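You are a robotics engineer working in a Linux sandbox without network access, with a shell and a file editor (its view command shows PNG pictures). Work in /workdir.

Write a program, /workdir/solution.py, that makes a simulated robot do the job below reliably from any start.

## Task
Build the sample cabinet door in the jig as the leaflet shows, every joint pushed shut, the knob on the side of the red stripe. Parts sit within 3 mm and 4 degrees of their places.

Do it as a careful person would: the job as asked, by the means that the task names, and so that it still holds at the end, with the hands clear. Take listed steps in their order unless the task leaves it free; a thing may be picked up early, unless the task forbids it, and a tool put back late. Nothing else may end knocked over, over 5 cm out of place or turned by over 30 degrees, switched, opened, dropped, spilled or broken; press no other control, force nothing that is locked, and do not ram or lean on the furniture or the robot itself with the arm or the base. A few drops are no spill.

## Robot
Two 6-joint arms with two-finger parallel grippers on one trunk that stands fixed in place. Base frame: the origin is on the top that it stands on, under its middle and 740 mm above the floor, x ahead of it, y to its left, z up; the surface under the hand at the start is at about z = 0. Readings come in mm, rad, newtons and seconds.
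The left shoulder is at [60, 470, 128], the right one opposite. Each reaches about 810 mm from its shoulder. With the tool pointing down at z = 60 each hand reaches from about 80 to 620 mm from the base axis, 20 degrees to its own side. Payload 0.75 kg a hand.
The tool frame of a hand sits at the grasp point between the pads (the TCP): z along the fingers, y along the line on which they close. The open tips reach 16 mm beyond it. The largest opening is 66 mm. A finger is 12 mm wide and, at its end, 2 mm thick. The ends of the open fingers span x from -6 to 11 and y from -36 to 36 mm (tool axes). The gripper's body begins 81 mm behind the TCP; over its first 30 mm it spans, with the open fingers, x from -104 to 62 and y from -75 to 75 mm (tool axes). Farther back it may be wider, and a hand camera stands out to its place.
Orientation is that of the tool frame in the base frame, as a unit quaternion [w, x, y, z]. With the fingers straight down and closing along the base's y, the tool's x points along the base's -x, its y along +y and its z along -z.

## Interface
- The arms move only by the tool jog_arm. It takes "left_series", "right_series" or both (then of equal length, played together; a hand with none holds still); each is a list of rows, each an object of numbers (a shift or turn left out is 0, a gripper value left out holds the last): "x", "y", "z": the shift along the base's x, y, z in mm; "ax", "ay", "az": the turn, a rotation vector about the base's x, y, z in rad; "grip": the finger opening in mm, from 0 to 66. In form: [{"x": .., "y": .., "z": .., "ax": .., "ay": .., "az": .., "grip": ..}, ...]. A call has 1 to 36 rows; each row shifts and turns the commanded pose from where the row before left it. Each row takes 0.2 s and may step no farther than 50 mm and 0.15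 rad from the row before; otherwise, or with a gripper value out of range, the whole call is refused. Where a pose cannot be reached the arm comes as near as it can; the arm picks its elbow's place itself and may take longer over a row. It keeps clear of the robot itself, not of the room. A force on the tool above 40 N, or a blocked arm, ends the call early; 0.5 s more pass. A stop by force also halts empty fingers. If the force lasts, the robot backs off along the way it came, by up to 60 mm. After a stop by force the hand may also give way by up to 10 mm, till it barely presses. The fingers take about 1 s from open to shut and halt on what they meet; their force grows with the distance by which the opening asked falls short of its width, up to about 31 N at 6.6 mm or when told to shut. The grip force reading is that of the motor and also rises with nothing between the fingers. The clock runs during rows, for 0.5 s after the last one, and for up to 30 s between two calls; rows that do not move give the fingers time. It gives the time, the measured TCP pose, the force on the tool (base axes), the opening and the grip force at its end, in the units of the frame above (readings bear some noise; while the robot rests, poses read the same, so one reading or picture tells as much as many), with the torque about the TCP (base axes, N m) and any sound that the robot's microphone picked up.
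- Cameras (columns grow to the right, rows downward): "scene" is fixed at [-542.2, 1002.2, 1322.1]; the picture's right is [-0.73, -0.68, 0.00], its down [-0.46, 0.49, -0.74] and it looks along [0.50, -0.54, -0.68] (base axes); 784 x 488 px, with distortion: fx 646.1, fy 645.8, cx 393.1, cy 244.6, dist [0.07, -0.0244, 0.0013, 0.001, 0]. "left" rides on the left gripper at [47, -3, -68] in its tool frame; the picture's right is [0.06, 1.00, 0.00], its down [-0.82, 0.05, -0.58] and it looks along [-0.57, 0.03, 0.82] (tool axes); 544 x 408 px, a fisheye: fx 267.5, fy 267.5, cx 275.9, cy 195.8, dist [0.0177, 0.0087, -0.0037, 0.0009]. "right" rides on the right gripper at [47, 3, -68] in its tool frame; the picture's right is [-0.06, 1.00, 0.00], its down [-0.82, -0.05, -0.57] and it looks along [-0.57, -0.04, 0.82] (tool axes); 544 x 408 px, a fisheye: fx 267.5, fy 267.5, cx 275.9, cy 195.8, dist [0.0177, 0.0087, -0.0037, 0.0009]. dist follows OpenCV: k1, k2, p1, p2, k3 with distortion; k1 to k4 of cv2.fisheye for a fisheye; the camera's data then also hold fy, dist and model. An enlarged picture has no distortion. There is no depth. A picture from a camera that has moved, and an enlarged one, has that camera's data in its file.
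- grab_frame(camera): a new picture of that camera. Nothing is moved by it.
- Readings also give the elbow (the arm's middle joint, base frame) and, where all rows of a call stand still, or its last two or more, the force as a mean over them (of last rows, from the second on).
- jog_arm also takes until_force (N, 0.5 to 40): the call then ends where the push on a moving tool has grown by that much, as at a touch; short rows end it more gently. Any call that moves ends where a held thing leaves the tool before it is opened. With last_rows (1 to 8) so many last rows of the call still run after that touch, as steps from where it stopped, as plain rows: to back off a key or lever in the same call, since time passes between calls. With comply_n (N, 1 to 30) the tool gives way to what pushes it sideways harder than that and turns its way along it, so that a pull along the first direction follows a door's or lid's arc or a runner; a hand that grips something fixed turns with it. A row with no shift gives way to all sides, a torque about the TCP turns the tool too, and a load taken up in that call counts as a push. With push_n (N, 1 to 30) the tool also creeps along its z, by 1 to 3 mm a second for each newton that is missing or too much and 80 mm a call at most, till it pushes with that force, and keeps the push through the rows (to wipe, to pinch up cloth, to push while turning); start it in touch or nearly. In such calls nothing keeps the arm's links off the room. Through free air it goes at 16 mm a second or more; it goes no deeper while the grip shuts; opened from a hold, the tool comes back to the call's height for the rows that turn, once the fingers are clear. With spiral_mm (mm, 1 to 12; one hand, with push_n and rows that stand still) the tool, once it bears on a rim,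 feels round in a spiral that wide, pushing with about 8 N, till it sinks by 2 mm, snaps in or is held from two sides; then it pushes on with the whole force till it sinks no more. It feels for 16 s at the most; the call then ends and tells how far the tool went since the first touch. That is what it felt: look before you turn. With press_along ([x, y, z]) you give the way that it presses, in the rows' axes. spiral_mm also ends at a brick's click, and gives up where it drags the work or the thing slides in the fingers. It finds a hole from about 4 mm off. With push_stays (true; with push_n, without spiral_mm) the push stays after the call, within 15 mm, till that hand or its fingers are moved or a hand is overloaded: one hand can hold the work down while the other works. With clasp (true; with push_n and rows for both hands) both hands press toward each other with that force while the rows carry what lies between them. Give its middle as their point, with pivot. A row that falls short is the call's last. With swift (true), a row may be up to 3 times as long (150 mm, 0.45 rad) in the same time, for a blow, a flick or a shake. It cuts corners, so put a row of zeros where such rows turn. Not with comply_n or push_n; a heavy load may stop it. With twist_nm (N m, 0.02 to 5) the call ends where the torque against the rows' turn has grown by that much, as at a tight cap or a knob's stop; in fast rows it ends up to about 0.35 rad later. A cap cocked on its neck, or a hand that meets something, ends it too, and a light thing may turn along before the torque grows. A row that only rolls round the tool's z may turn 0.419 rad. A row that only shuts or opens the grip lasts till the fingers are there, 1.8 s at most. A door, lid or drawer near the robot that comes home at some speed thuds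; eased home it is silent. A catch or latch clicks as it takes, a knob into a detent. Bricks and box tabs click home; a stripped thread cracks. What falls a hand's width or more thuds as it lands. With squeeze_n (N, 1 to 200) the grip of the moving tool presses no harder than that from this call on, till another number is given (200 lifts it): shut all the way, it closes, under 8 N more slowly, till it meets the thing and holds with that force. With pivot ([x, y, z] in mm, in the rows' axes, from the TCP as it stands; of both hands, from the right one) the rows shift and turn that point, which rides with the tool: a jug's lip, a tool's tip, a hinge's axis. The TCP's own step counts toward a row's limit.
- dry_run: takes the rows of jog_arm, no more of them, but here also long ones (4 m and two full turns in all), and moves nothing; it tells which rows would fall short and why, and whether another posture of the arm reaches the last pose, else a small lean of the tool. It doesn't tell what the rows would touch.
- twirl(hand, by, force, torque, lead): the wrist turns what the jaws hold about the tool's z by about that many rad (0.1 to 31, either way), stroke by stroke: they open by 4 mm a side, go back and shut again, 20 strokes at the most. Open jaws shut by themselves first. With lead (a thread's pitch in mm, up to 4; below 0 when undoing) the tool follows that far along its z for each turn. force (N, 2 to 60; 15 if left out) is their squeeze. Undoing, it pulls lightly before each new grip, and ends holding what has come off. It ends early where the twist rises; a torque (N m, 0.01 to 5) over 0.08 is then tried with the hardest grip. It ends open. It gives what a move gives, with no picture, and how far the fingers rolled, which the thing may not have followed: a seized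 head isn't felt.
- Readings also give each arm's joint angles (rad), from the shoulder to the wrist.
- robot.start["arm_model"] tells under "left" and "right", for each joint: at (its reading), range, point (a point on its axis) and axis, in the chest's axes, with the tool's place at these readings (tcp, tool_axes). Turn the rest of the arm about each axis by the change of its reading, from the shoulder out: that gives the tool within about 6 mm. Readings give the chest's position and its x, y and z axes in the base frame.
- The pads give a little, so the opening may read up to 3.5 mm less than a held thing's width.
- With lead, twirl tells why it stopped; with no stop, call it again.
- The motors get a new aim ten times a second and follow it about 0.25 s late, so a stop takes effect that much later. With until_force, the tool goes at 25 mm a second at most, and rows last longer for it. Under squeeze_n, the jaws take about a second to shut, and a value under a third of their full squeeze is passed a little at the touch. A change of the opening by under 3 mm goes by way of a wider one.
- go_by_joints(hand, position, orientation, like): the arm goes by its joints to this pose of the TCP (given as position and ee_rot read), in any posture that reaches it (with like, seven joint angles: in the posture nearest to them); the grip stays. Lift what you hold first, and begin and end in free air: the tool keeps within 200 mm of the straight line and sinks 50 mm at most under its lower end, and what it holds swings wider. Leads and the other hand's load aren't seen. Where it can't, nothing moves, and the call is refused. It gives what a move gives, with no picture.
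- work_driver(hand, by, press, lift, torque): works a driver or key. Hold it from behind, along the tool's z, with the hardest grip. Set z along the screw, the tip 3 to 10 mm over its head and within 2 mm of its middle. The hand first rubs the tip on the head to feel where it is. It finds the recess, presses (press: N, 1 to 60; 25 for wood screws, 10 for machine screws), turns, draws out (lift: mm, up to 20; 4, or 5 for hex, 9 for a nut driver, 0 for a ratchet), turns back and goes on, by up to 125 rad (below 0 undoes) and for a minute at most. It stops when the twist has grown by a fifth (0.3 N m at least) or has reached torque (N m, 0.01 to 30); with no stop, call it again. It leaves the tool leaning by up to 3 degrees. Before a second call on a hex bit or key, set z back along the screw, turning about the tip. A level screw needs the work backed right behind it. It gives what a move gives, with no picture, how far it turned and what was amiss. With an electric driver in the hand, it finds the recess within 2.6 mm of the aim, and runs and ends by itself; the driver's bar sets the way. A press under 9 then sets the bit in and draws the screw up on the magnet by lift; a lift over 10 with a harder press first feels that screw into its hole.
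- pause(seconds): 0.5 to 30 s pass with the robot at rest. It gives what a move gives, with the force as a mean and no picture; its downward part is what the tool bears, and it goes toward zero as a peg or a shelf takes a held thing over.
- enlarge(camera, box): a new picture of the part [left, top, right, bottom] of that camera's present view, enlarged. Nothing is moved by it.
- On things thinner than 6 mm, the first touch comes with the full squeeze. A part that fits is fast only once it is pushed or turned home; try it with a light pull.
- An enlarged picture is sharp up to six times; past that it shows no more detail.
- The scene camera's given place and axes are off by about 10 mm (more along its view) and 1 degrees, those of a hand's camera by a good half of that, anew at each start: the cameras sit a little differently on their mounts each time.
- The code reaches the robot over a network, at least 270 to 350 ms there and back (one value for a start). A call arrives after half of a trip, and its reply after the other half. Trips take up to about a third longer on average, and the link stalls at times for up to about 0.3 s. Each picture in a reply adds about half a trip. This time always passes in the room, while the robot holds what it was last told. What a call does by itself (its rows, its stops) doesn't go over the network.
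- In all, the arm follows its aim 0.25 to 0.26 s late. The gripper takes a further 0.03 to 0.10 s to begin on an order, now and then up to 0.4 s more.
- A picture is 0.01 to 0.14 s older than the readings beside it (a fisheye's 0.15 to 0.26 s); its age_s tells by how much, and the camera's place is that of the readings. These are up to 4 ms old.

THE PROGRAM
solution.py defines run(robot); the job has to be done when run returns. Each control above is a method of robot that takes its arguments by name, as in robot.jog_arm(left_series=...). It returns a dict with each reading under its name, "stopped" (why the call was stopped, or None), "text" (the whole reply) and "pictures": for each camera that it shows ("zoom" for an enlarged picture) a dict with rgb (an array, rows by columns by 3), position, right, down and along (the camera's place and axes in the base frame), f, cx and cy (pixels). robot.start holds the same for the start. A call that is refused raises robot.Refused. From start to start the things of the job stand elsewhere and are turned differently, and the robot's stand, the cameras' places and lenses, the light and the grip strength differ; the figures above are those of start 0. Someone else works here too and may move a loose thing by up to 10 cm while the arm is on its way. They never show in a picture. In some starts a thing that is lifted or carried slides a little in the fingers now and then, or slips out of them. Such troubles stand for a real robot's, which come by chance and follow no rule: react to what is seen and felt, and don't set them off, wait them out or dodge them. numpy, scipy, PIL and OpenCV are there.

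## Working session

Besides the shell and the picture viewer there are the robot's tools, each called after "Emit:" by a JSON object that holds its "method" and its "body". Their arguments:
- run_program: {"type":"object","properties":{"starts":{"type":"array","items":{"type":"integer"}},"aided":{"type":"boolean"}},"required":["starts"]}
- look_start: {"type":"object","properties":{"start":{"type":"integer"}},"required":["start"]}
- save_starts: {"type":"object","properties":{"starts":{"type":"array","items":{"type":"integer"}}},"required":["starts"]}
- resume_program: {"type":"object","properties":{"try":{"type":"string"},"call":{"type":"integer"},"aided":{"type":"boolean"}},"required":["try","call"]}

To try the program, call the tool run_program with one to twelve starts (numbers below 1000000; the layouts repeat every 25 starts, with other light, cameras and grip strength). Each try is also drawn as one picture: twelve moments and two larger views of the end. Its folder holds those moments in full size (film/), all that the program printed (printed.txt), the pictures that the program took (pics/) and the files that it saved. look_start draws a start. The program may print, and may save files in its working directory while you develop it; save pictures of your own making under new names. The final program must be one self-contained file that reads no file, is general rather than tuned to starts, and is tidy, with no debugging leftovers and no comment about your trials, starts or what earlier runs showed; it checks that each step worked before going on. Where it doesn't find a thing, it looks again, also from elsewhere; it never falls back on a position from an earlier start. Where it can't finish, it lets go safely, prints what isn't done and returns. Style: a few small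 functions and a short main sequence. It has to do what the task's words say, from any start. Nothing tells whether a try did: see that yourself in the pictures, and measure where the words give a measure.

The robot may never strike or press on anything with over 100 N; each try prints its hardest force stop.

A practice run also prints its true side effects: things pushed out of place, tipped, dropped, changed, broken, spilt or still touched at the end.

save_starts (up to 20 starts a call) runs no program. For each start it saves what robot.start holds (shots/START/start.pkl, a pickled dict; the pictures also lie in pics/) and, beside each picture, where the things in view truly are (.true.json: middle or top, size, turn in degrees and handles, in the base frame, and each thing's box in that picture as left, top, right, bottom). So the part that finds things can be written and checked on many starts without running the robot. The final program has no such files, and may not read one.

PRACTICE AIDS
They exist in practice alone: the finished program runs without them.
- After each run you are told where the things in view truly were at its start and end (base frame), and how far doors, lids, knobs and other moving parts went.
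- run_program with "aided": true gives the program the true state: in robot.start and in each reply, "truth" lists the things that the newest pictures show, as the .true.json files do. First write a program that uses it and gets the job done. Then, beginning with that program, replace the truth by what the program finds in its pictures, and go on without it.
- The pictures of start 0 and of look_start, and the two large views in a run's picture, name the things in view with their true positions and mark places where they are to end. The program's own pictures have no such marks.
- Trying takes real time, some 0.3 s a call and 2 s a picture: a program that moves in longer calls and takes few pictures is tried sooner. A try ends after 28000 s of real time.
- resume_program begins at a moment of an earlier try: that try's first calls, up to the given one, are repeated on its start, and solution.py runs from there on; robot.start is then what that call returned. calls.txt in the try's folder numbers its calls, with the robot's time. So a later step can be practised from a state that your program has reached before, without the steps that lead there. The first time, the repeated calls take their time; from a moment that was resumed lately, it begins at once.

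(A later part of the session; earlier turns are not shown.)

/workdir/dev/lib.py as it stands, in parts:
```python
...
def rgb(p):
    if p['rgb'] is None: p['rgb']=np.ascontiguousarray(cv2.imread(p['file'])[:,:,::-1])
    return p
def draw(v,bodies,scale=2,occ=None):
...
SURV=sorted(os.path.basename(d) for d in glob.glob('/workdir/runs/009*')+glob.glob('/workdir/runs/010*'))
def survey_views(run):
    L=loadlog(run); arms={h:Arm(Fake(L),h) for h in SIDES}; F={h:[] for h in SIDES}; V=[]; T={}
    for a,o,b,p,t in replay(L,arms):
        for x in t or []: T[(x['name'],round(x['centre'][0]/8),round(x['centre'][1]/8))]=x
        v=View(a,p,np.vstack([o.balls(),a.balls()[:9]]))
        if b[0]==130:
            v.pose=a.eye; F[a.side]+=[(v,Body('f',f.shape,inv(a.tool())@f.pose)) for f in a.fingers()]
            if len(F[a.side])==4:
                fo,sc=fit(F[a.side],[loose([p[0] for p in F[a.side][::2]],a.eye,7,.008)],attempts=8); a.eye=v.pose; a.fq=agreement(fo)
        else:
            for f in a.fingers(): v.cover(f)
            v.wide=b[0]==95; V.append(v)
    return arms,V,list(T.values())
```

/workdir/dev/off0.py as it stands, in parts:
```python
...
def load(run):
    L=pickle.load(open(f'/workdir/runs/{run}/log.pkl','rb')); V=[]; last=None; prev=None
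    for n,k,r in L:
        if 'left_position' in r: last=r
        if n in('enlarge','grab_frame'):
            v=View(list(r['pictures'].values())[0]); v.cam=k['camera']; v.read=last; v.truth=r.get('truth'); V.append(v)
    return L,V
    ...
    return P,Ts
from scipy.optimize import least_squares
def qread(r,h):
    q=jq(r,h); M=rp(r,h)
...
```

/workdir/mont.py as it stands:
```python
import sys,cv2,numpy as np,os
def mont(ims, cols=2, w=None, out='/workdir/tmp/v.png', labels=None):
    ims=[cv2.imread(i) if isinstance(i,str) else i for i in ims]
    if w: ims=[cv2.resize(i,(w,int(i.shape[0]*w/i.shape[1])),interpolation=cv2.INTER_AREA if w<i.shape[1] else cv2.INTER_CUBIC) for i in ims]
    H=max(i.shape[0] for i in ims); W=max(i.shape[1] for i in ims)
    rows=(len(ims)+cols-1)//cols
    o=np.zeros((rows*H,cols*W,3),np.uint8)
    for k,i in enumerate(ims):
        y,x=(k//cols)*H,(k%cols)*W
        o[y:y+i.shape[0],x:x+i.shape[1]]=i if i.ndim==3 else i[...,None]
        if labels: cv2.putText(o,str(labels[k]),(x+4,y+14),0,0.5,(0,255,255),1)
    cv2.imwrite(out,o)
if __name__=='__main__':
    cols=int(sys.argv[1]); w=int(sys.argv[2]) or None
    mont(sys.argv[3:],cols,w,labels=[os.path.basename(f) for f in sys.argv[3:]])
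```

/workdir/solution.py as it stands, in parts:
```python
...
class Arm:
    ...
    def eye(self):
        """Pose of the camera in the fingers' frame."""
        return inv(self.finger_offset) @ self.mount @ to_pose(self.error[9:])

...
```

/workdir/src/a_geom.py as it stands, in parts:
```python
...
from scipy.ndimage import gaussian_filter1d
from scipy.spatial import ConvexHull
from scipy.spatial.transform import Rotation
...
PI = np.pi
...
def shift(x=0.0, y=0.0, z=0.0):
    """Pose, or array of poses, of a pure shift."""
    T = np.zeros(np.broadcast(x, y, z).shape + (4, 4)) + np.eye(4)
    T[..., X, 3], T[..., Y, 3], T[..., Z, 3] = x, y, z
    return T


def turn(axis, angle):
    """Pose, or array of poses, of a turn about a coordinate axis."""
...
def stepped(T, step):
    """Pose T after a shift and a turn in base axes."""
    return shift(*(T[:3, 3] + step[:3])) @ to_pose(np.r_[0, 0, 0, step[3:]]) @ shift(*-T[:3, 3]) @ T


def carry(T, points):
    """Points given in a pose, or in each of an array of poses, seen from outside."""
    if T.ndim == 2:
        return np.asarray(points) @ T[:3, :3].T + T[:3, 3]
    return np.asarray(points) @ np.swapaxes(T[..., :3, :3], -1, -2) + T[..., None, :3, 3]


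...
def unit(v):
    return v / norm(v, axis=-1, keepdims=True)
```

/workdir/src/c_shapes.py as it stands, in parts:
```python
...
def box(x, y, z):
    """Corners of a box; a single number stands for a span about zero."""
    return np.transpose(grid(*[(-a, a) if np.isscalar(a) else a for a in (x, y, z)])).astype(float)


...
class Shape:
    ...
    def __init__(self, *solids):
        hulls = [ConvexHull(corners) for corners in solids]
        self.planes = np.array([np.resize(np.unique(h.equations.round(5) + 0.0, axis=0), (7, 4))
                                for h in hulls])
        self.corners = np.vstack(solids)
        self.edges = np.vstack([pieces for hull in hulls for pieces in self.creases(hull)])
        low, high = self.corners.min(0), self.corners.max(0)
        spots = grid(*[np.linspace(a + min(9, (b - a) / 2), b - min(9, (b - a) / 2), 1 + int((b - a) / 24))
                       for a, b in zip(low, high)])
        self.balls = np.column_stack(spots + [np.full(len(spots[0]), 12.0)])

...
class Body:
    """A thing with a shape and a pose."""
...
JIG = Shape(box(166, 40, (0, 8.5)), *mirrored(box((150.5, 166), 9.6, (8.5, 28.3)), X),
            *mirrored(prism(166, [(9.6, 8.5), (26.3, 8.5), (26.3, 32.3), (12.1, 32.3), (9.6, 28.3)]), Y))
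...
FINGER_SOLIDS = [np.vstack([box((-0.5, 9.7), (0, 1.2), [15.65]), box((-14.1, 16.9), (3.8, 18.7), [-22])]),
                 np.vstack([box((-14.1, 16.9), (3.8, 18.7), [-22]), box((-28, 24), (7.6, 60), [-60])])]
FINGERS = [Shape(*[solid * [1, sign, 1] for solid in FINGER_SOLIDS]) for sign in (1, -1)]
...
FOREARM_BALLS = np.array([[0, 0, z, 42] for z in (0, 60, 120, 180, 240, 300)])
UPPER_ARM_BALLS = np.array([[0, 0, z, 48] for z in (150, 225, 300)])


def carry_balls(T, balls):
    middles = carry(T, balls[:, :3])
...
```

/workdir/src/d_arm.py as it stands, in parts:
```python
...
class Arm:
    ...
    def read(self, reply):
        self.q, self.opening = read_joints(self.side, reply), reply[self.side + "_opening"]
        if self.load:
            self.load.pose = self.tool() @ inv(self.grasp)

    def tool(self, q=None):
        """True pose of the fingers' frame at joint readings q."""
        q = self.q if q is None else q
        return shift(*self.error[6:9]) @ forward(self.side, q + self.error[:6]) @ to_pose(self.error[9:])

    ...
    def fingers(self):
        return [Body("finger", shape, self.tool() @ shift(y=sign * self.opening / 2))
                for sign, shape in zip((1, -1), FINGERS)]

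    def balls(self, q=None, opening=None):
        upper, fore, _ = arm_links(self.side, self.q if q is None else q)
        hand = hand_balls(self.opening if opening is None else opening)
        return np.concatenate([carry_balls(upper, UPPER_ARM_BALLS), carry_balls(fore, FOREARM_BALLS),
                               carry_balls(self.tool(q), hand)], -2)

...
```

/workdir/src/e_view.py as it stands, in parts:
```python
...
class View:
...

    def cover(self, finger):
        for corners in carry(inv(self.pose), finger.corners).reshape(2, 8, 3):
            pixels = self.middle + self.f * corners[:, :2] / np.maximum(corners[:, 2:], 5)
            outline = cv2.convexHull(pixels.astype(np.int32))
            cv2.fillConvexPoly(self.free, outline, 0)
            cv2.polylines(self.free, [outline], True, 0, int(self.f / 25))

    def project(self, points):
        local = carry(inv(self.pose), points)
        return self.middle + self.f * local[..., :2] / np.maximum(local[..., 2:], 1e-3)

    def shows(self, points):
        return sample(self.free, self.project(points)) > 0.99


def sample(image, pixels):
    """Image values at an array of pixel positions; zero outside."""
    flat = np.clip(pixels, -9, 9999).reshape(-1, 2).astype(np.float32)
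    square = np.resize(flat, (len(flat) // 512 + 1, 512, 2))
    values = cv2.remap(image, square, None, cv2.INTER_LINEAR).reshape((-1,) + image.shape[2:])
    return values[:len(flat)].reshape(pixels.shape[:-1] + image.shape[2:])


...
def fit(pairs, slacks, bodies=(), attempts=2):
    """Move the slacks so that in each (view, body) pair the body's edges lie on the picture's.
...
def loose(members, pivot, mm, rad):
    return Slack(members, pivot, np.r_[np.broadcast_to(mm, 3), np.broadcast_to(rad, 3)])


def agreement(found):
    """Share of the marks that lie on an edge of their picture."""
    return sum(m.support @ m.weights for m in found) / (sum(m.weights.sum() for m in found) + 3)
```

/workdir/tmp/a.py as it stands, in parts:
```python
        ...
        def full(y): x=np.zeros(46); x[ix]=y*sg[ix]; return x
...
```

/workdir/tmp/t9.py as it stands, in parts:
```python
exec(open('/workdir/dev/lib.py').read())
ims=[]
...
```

View /workdir/tmp/v.png

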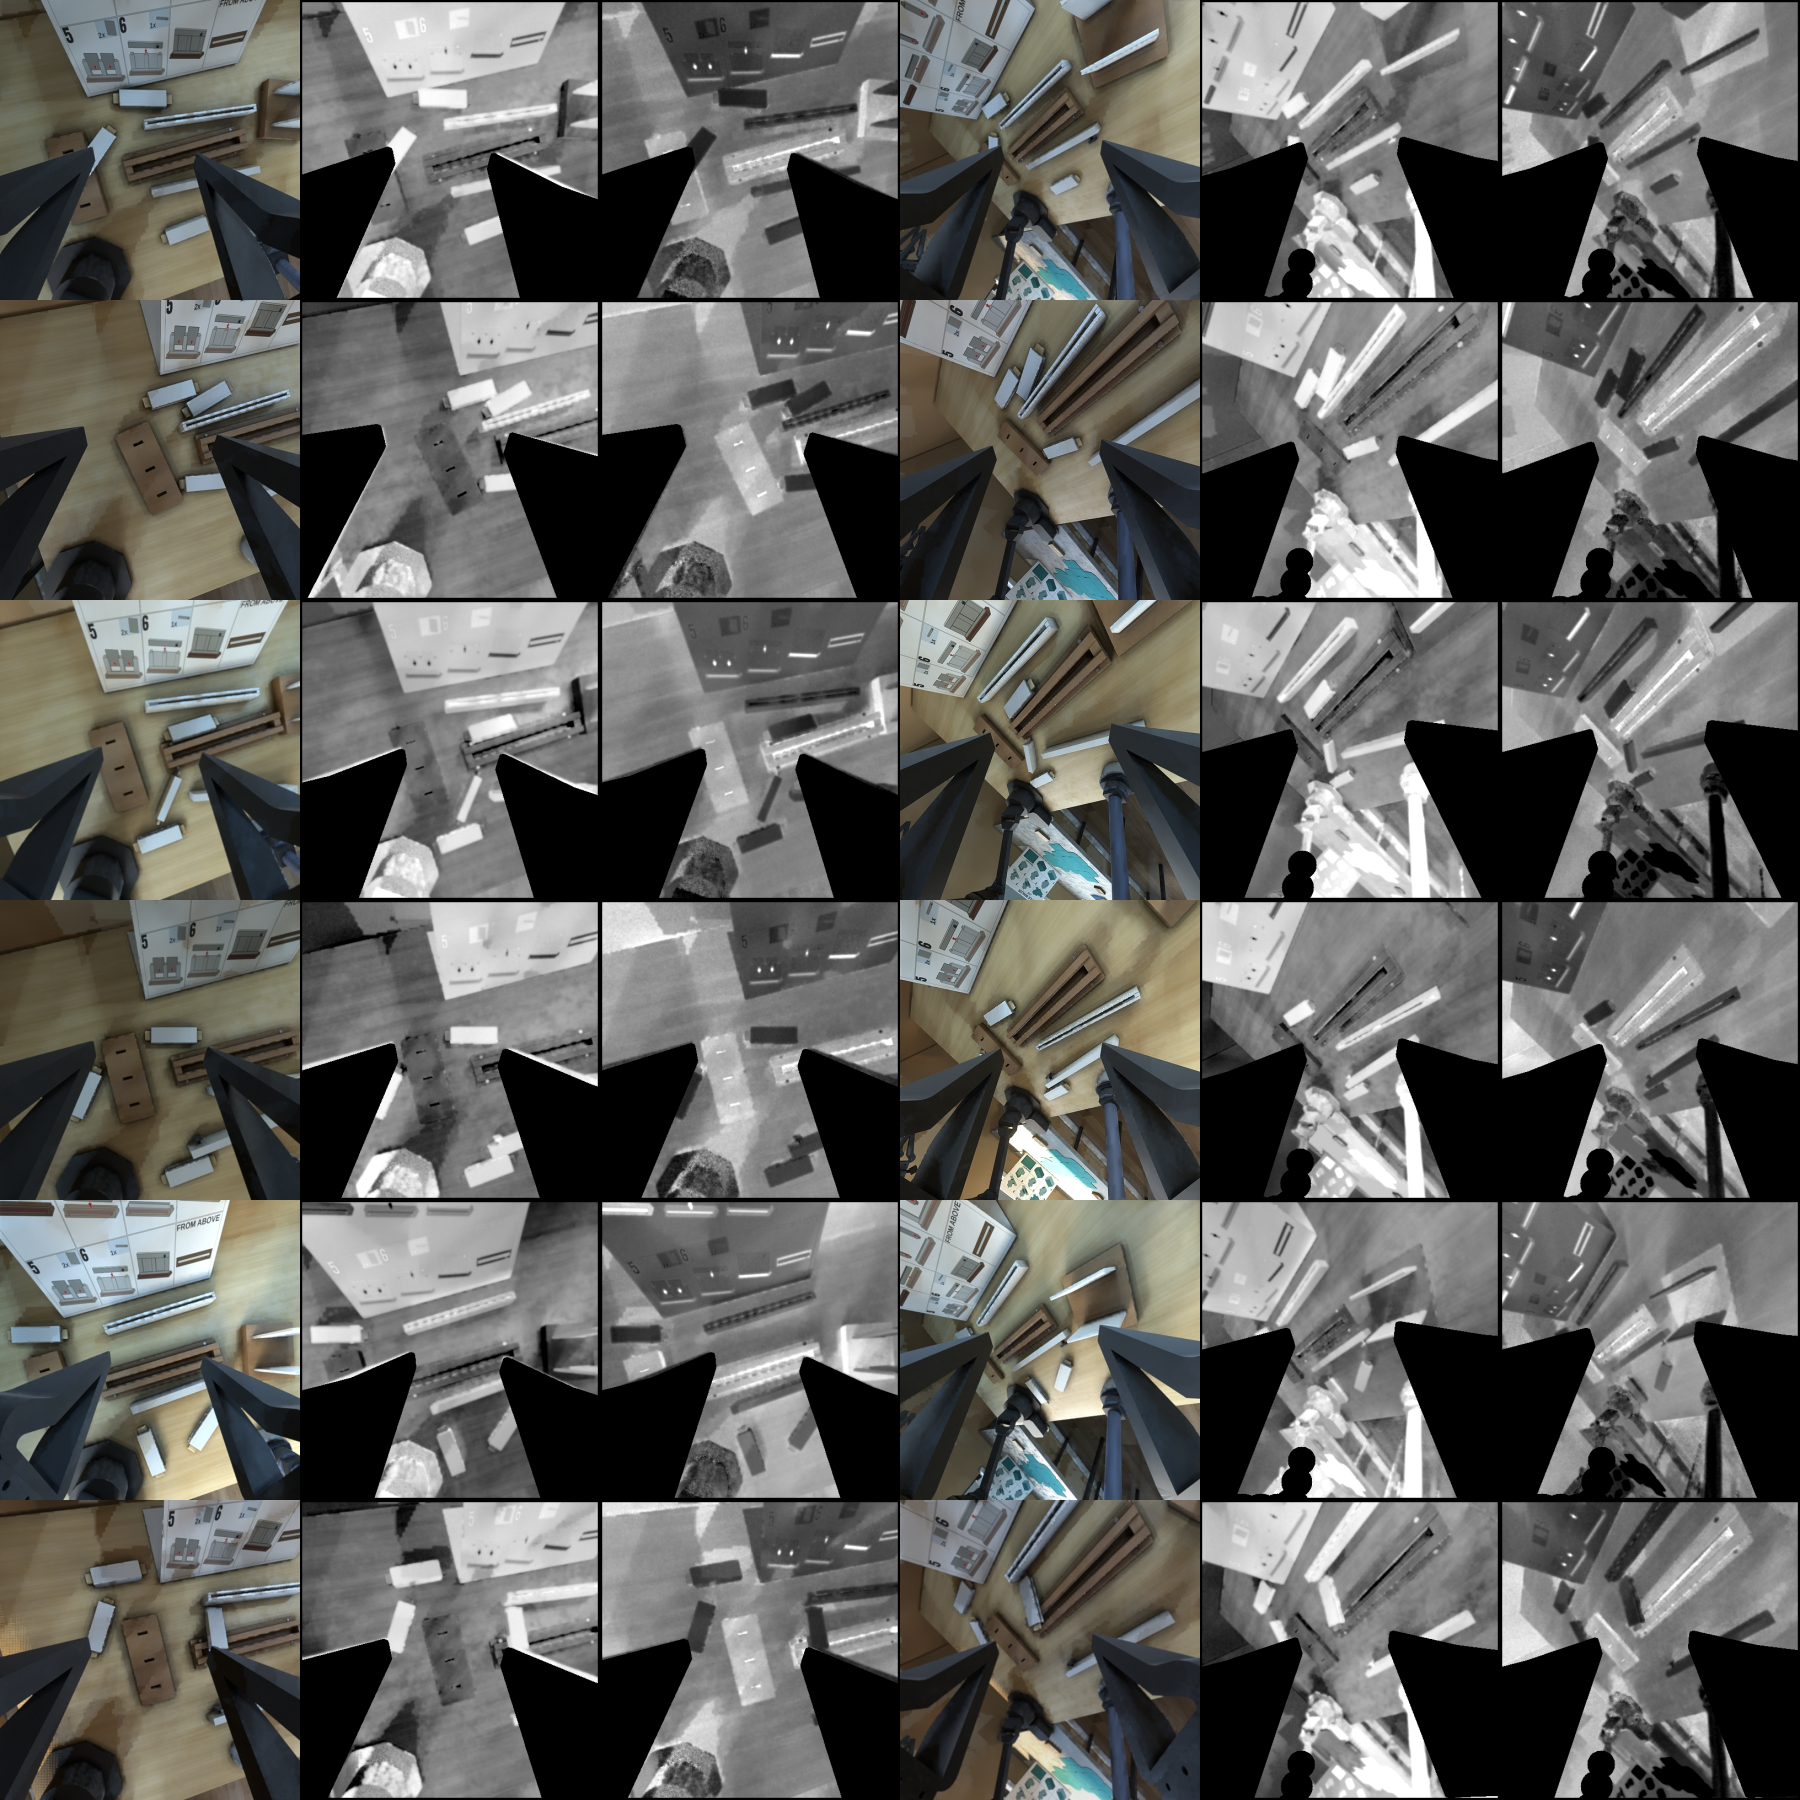

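```bash
cd /workdir && python3 - <<'E'
s=open('src/c_shapes.py').read()
s=s.replace("box((-28, 24), (7.6, 60), [-60])","box((-28, 29), (7.6, 60), [-60])")
s=s.replace('''UPPER_ARM_BALLS = np.array([[0, 0, z, 48] for z in (150, 225, 300)])
''','''UPPER_ARM_BALLS = np.array([[0, 0, z, 48] for z in (150, 225, 300)])
STAND_BALLS = np.array([[0, 0, z, 45 if z < 80 else 24] for z in range(20, 700, 30)]
                       + [[60, y, z, 72] for y in (-470, 470) for z in (30, 110, 190)])
''')
open('src/c_shapes.py','w').write(s)
s=open('src/e_view.py').read()
s=s.replace('''    def cover(self, finger):
        for corners in carry(inv(self.pose), finger.corners).reshape(2, 8, 3):
            pixels = self.middle + self.f * corners[:, :2] / np.maximum(corners[:, 2:], 5)
            outline = cv2.convexHull(pixels.astype(np.int32))
            cv2.fillConvexPoly(self.free, outline, 0)
            cv2.polylines(self.free, [outline], True, 0, int(self.f / 25))
''','''    def without(self, bodies, rim):
        """The mask with these bodies, and a rim of so many rad around them, cut out too."""
        mask = self.free.copy()
        for body in bodies:
            for solid in body.shape.solids:
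                corners = carry(inv(self.pose) @ body.pose, solid)
                pixels = self.middle + self.f * corners[:, :2] / np.maximum(corners[:, 2:], 5)
                if corners[:, Z].max() > 5:
                    outline = cv2.convexHull(pixels.astype(np.int32))
                    cv2.fillConvexPoly(mask, outline, 0)
                    cv2.polylines(mask, [outline], True, 0, 1 + int(2 * rim * self.f))
        return mask
''')
open('src/e_view.py','w').write(s)
s=open('src/c_shapes.py').read()
s=s.replace("self.corners = np.vstack(solids)","self.solids, self.corners = solids, np.vstack(solids)")
open('src/c_shapes.py','w').write(s)
s=open('dev/lib.py').read()
s=s.replace("            for f in a.fingers(): v.cover(f)\n","            v.free=v.without(a.fingers(),.02)\n").replace("a.balls()[:9]]","a.balls()[:9],STAND_BALLS]")
s=s.replace("fo,sc=fit(F[a.side],[loose([p[0] for p in F[a.side][::2]],a.eye,7,.008)],attempts=8); a.eye=v.pose; a.fq=agreement(fo)","a.eye=pickle.load(open(f'/workdir/tmp/eye_{run}.pkl','rb'))[a.side]")
open('dev/lib.py','w').write(s)
s=open('src/a_geom.py').read()
s=s.replace("from scipy.spatial import","from scipy.optimize import least_squares\nfrom scipy.spatial import")
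open('src/a_geom.py','w').write(s)
E
cat > src/f_find.py <<'E'


# ---------------------------------------------------------------- finding things by colour

CELL = 4.0
PLAN_X, PLAN_Y = np.arange(-60, 700, CELL), np.arange(-620, 760, CELL)
WHITE, BROWN = 0, 1


def plan_points(height):
    return np.stack(np.meshgrid(PLAN_X, PLAN_Y, [height], indexing="ij"), -1)[:, :, 0]


def colours(view):
    """How white and how brown each pixel is, measured against the table top."""
    logs = np.log(cv2.GaussianBlur(view.rgb.astype(np.float32), (0, 0), 1) + 3)
    table = plan_points(0)[20:-35:3, 10:-10:3]
    table = sample(logs, view.project(table[view.shows(table)]))
    red, green, blue = np.moveaxis(logs - np.median(table, 0), -1, 0)
    cool = blue - red - np.median(table @ [-1, 0, 1]) + np.median(table, 0) @ [-1, 0, 1]
    white = np.clip(cool / 0.35, -0.3, 1) * np.clip((blue + 0.5) / 0.4, 0, 1)
    brown = np.clip((red - green + 0.3 * np.minimum(cool, 0)) / 0.14, -0.2, 1)
    return np.float32([white, brown])


def plan(views, known, colour, height):
    """A map of one colour on a level plane, from all views, leaving out the known bodies."""
    points, total, count = plan_points(height), 0, 0.2
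    for view in views:
        pixels = view.project(points)
        weight = sample(view.without(known, 0.005), pixels) * unit(view.pose[:3, 3] - points)[..., Z] ** 2
        total, count = total + weight * sample(colours(view)[colour], pixels), count + weight
    return np.float32(total / count)


def rectangles(colour_map, length, width, yaws=np.arange(0, PI, PI / 36), rim=12):
    """Yields (contrast, pose) of the places, best first, where the map shows a rectangle of that size."""
    reach = int((np.hypot(length, width) / 2 + 2 * rim) / CELL)
    u, v = np.mgrid[-reach:reach + 1, -reach:reach + 1] * CELL
    scores = []
    for yaw in yaws:
        along = abs(u * np.cos(yaw) + v * np.sin(yaw)) - length / 2
        across = abs(v * np.cos(yaw) - u * np.sin(yaw)) - width / 2
        inside, ends, sides = (np.clip(0.5 - np.maximum(a, b) / CELL, 0, 1) for a, b in (
            (along, across), (abs(along - rim) - rim / 2, across), (along, abs(across - rim) - rim / 2)))
        kernel = inside / inside.sum() - 0.3 * ends / ends.sum() - 0.5 * sides / sides.sum()
        scores.append(cv2.filter2D(colour_map, -1, kernel, borderType=cv2.BORDER_CONSTANT))
    best, turns = np.max(scores, 0), np.argmax(scores, 0)
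    while True:
        i, j = np.unravel_index(best.argmax(), best.shape)
        yield best[i, j], shift(PLAN_X[i], PLAN_Y[j]) @ turn(Z, yaws[turns[i, j]])
        best[np.hypot(*np.meshgrid(PLAN_Y - PLAN_Y[j], PLAN_X - PLAN_X[i])) < 25] = -1


# ---------------------------------------------------------------- calibration

# A body's pose in a view, with the root of its information matrix.
Sighting = namedtuple("Sighting", "view body pose root")
ARM_SIGMA = np.r_[0.03, 0.03, 0.03, 0.05, 0.05, 0.08, 5, 5, 3, 1.5, 1.5, 1.5, 0.008, 0.008, 0.008]


def sighting(marks):
    rates = marks.rates(marks.body.pose)
    information = rates.T @ (rates * (marks.weights * marks.support)[:, None]) / 3 + 1e-9 * np.eye(6)
    spread = inv(information) + np.diag([0.3, 0.3, 0.3, 0.002, 0.002, 0.002]) ** 2
    return Sighting(marks.view, marks.body, inv(marks.view.pose) @ marks.body.pose, inv(np.linalg.cholesky(spread)))


def calibrate(arms, sightings):
    """Find the arms' errors, and the places on the table, that explain the sightings best."""
    bodies = list(dict.fromkeys(s.body for s in sightings))
    poses = [body.pose for body in bodies]

    def misses(x):
        for arm, part in zip(arms, x[:30].reshape(2, 15)):
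            arm.error = part * ARM_SIGMA
        for body, pose, (dx, dy, yaw) in zip(bodies, poses, x[30:].reshape(-1, 3)):
            body.pose = stepped(pose, np.array([dx, dy, 0, 0, 0, yaw / 100]))
        cameras = {arm: iter(arm.tool(np.array([arm.q] + [s.view.q for s in sightings if s.view.arm is arm]))[1:]
                             @ arm.eye) for arm in arms}
        off = inv([next(cameras[s.view.arm]) @ s.pose for s in sightings]) @ [s.body.pose for s in sightings]
        steps = np.hstack([off[:, :3, 3], Rotation.from_matrix(off[:, :3, :3]).as_rotvec()])
        scaled = np.einsum("nij,nj->ni", [s.root for s in sightings], steps)
        squares = (scaled ** 2).sum(1, keepdims=True) / 12 + 1e-9
        return np.r_[(scaled * np.sqrt(np.log1p(squares) / squares)).ravel(), x[:30]]

    start = np.concatenate([arm.error / ARM_SIGMA for arm in arms] + [np.zeros(3 * len(bodies))])
    return misses(least_squares(misses, start, method="lm", xtol=1e-4, ftol=1e-4).x)
E
cat > tmp/t10.py <<'E'
exec(open('/workdir/dev/lib.py').read())
ims=[]
YAW=PI/2+np.arange(-.2,.21,.04)
for run in SURV[int(sys.argv[1])::int(sys.argv[2])]:
    t=time.time(); arms,V,T=survey_views(run); A=list(arms.values())
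    c,P=next(rectangles(plan([v for v in V if v.wide],[],BROWN,20),332,70,YAW)); jig=Body('jig',JIG,P); S=[]; o=[]
    for v in V:
        v.pose=v.arm.tool(v.q)@v.arm.eye
        if v.shows(carry(jig.pose,np.c_[np.linspace(-170,170,20),np.zeros(20),np.full(20,20)])).mean()<0.75: continue
        m=plan([v],[],BROWN,20); d=np.hypot(*np.meshgrid(PLAN_Y-jig.pose[1,3],(PLAN_X-jig.pose[0,3])*2)); m[d>280]=0
        c1,P=next(rectangles(m,332,70,YAW)); v.pose=jig.pose@inv(P)@v.pose
        fo,sc=fit([(v,jig)],[loose([v],jig.pose,[8,5,8],[.04,.03,.02])],attempts=4); q=agreement(fo); o.append(f'{v.arm.side[0]}{c1:.2f}/{q:.2f}')
        if run[-2:] in sys.argv[3:]: ims.append(draw(v,[jig],1))
        if q>0.45: S.append(sighting(fo[0])); r=calibrate(A,S)
    print(run[-2:],round(c,2),jig.pose[:2,3].round(1),round(np.degrees(np.arctan2(jig.pose[1,0],jig.pose[0,0])),1),*o,np.round(norm(r[:-30].reshape(-1,6),axis=1),1),round(time.time()-t))
if ims: mont(ims[:12],4,460)
E
python3 tmp/t10.py 0 2 50 > tmp/o1 & python3 tmp/t10.py 1 2 > tmp/o2; wait; cat tmp/o1 tmp/o2
```

```text
50 0.39 [302.4 126.3] 89.7 l0.43/0.68 l0.43/0.69 l0.50/0.68 l0.49/0.64 l0.39/0.62 l0.38/0.50 l0.41/0.65 l0.39/0.67 r0.39/0.66 r0.38/0.61 r0.50/0.62 r0.47/0.61 r0.35/0.66 r0.35/0.57 [4.6 1.6 7.2 8.  7.3 7.8 2.7 2.9 2.7 0.6 5.7 8.  4.4 5.5] 10
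52 0.35 [289.5 -17. ] 90.2 l0.43/0.62 l0.44/0.63 l0.53/0.63 l0.51/0.64 l0.34/0.59 l0.37/0.52 r0.42/0.64 r0.47/0.65 r0.53/0.65 r0.49/0.64 r0.36/0.64 r0.38/0.63 r0.35/0.66 [2.8 7.1 7.8 7.4 8.1 8.8 2.6 1.8 2.5 8.3 5.6 6.  5.2] 7
54 0.42 [254.6 -23.9] 89.7 l0.34/0.63 l0.30/0.62 l0.44/0.71 l0.41/0.60 l0.32/0.60 l0.33/0.63 l0.31/0.67 r0.39/0.60 r0.42/0.67 r0.50/0.64 r0.51/0.57 r0.38/0.67 r0.36/0.62 [3.2 1.7 7.5 5.6 5.4 1.1 8.3 5.6 1.1 7.7 7.3 6.9 7.2] 12
56 0.46 [305. 135.] 89.0 l0.43/0.65 l0.44/0.63 l0.49/0.71 l0.41/0.69 l0.38/0.62 l0.35/0.56 l0.38/0.63 r0.38/0.69 r0.39/0.66 r0.49/0.68 r0.44/0.62 [4.5 4.6 6.7 5.3 7.9 3.  3.4 1.4 2.7 2.2 6.4] 7
58 0.46 [312.7 -72.5] 89.7 l0.44/0.61 l0.43/0.60 l0.46/0.66 l0.38/0.61 r0.46/0.55 r0.41/0.58 r0.52/0.60 r0.42/0.60 r0.35/0.62 r0.27/0.56 r0.40/0.57 r0.38/0.57 [2.1 0.8 3.4 8.7 1.6 3.8 7.3 7.8 7.7 7.5 2.8 7.6] 5
60 0.44 [310.4  35.9] 88.9 l0.43/0.60 l0.42/0.55 l0.44/0.56 l0.45/0.55 l0.32/0.61 l0.38/0.45 l0.37/0.54 l0.51/0.49 r0.45/0.66 r0.43/0.65 r0.51/0.67 r0.44/0.64 r0.32/0.62 r0.35/0.61 r0.34/0.70 [2.1 6.6 2.4 8.2 6.8 6.7 7.3 7.5 4.4 5.8 1.8 8.4 5.5 5.1 3.1] 9
62 0.41 [326.4 126.2] 88.6 l0.42/0.54 l0.42/0.57 l0.45/0.57 l0.33/0.49 l0.24/0.56 l0.28/0.50 l0.30/0.57 r0.43/0.61 r0.41/0.58 r0.51/0.63 r0.47/0.56 r0.28/0.64 r0.31/0.57 r0.43/0.64 [1.4 8.6 6.4 7.7 8.7 7.2 7.8 4.1 3.4 7.4 8.8 3.3 6.7 4.5] 8
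64 0.3 [302.8  24.7] 89.8 l0.39/0.62 l0.38/0.62 l0.50/0.67 l0.50/0.61 l0.36/0.59 l0.32/0.52 l0.41/0.64 r0.38/0.70 r0.40/0.64 r0.47/0.72 r0.47/0.65 r0.40/0.67 r0.41/0.64 r0.39/0.65 [6.  2.  7.1 7.7 7.4 7.  7.5 5.9 2.1 5.8 7.1 7.5 7.9 1.5] 13
68 0.44 [311.  -68.5] 90.0 l0.37/0.64 l0.37/0.60 l0.42/0.72 l0.30/0.65 l0.30/0.55 l0.35/0.59 r0.42/0.66 r0.42/0.62 r0.50/0.70 r0.41/0.63 r0.42/0.68 r0.36/0.62 r0.34/0.67 [6.4 7.6 5.7 1.4 8.2 1.9 2.  7.2 6.8 7.4 8.  7.2 1. ] 8
70 0.3 [308.5 -70.7] 88.2 l0.38/0.63 l0.38/0.60 l0.46/0.71 l0.45/0.67 l0.28/0.62 l0.28/0.60 l0.28/0.65 r0.40/0.61 r0.38/0.60 r0.55/0.62 r0.45/0.59 r0.42/0.58 r0.35/0.54 r0.33/0.62 [7.2 6.7 2.5 1.9 7.3 6.5 5.5 3.6 7.  3.4 7.2 7.1 6.3 4.1] 9
72 0.38 [246.6 -23.8] 91.3 l0.36/0.61 l0.34/0.63 l0.50/0.68 l0.41/0.60 l0.29/0.59 l0.31/0.60 l0.44/0.63 r0.38/0.67 r0.40/0.67 r0.49/0.68 r0.49/0.56 r0.37/0.69 r0.34/0.64 r0.31/0.69 [5.7 6.4 2.4 3.4 7.5 7.7 6.5 5.8 1.8 7.3 7.6 5.4 6.5 5.3] 11
74 0.44 [310.2 -68.3] 89.7 l0.36/0.61 l0.33/0.59 l0.48/0.67 l0.40/0.63 l0.27/0.55 l0.29/0.52 l0.25/0.52 r0.41/0.58 r0.40/0.56 r0.54/0.64 r0.43/0.58 r0.33/0.53 r0.29/0.54 r0.31/0.51 [3.5 7.9 5.4 0.9 6.1 8.1 7.3 1.3 5.8 6.  8.3 7.4 9.2 9.5] 6
51 0.49 [295.8 -10.9] 91.4 l0.44/0.64 l0.43/0.64 l0.51/0.68 l0.55/0.66 l0.36/0.58 l0.38/0.51 r0.47/0.68 r0.51/0.64 r0.57/0.68 r0.57/0.64 r0.45/0.68 r0.47/0.60 r0.42/0.59 [2.1 7.  2.  6.5 9.  8.6 4.2 1.8 6.3 7.2 7.5 7.  2.2] 5
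53 0.39 [299.6 -17.5] 87.7 l0.37/0.59 l0.34/0.62 l0.47/0.62 l0.42/0.65 l0.20/0.56 l0.19/0.50 l0.27/0.56 l0.36/0.65 r0.41/0.61 r0.44/0.60 r0.52/0.65 r0.43/0.58 r0.37/0.65 r0.34/0.58 [2.9 7.7 7.2 1.5 8.2 7.5 7.4 7.5 1.8 5.  7.7 6.8 7.5 7.2] 12
55 0.44 [291.3  27.3] 92.5 l0.44/0.68 l0.43/0.65 l0.55/0.70 l0.54/0.69 l0.36/0.59 l0.37/0.56 r0.48/0.66 r0.50/0.62 r0.58/0.63 r0.54/0.58 r0.41/0.65 r0.36/0.57 r0.38/0.65 [5.1 1.3 7.4 1.9 9.  8.7 2.4 1.5 3.  8.6 4.9 6.7 4. ] 13
57 0.31 [299.8 -70.8] 87.1 l0.38/0.70 l0.37/0.65 l0.42/0.69 l0.34/0.61 l0.30/0.60 l0.26/0.58 r0.42/0.67 r0.38/0.66 r0.47/0.68 r0.35/0.64 r0.33/0.60 r0.24/0.62 r0.38/0.61 [2.1 4.  5.1 5.8 7.5 1.3 6.  1.7 2.4 6.6 6.4 6.8 9. ] 9
59 0.5 [288.9  26.9] 91.4 l0.44/0.66 l0.43/0.63 l0.51/0.61 l0.51/0.59 l0.30/0.61 l0.33/0.55 r0.47/0.60 r0.49/0.60 r0.56/0.63 r0.57/0.57 r0.33/0.61 r0.40/0.57 r0.31/0.59 [2.1 6.8 6.  7.8 7.5 7.  4.3 3.6 7.9 7.5 2.2 6.6 2.6] 12
61 0.48 [291.7  25.3] 88.0 l0.36/0.60 l0.41/0.62 l0.48/0.67 l0.45/0.61 l0.33/0.63 l0.32/0.57 l0.31/0.57 r0.44/0.64 r0.44/0.61 r0.53/0.61 r0.51/0.60 r0.39/0.67 r0.39/0.60 [6.5 4.9 7.4 7.8 5.5 2.  2.  1.1 6.5 4.1 8.1 6.8 7.3] 11
63 0.48 [307.3 -23.3] 89.9 l0.37/0.65 l0.38/0.63 l0.51/0.72 l0.50/0.64 l0.32/0.64 l0.29/0.59 l0.36/0.63 r0.42/0.65 r0.46/0.64 r0.54/0.69 r0.52/0.62 r0.44/0.66 r0.42/0.61 r0.38/0.65 [5.9 5.4 4.7 7.4 3.4 5.6 1.4 1.4 4.8 7.  6.9 6.8 6.9 3.1] 7
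66 0.47 [316.8  10.9] 89.7 l0.48/0.62 l0.44/0.62 l0.56/0.64 l0.57/0.63 l0.26/0.47 l0.24/0.37 r0.47/0.62 r0.46/0.60 r0.52/0.64 r0.53/0.57 r0.38/0.65 r0.42/0.53 r0.39/0.64 [ 2.2  7.1  8.1  7.7 10.   4.4  1.2  7.4  7.3  4.7  6.1  4.7] 8
69 0.43 [320.  -76.8] 89.2 l0.45/0.64 l0.54/0.63 l0.51/0.55 l0.31/0.63 l0.30/0.57 r0.51/0.59 r0.46/0.56 r0.58/0.61 r0.50/0.62 r0.33/0.63 r0.31/0.53 r0.45/0.64 r0.48/0.65 [6.6 1.4 8.7 6.5 3.2 4.5 8.4 8.  7.8 4.9 9.  4.2 5.4] 12
71 0.54 [291.9 229.7] 88.7 l0.57/0.63 l0.60/0.59 l0.48/0.61 l0.49/0.64 l0.42/0.64 r0.48/0.68 r0.43/0.61 r0.51/0.64 [6.5 1.1 7.5 3.6 5.6 2.6 6.5 1.6] 6
73 0.45 [304.1 -56.9] 89.9 l0.36/0.61 l0.38/0.56 l0.51/0.62 l0.45/0.68 l0.34/0.64 r0.36/0.64 r0.40/0.63 r0.57/0.62 r0.45/0.60 r0.30/0.61 r0.30/0.58 r0.40/0.66 r0.37/0.66 [1.6 6.1 8.  6.9 8.1 6.5 1.3 6.9 8.7 6.8 7.7 7.3 6.9] 9
```

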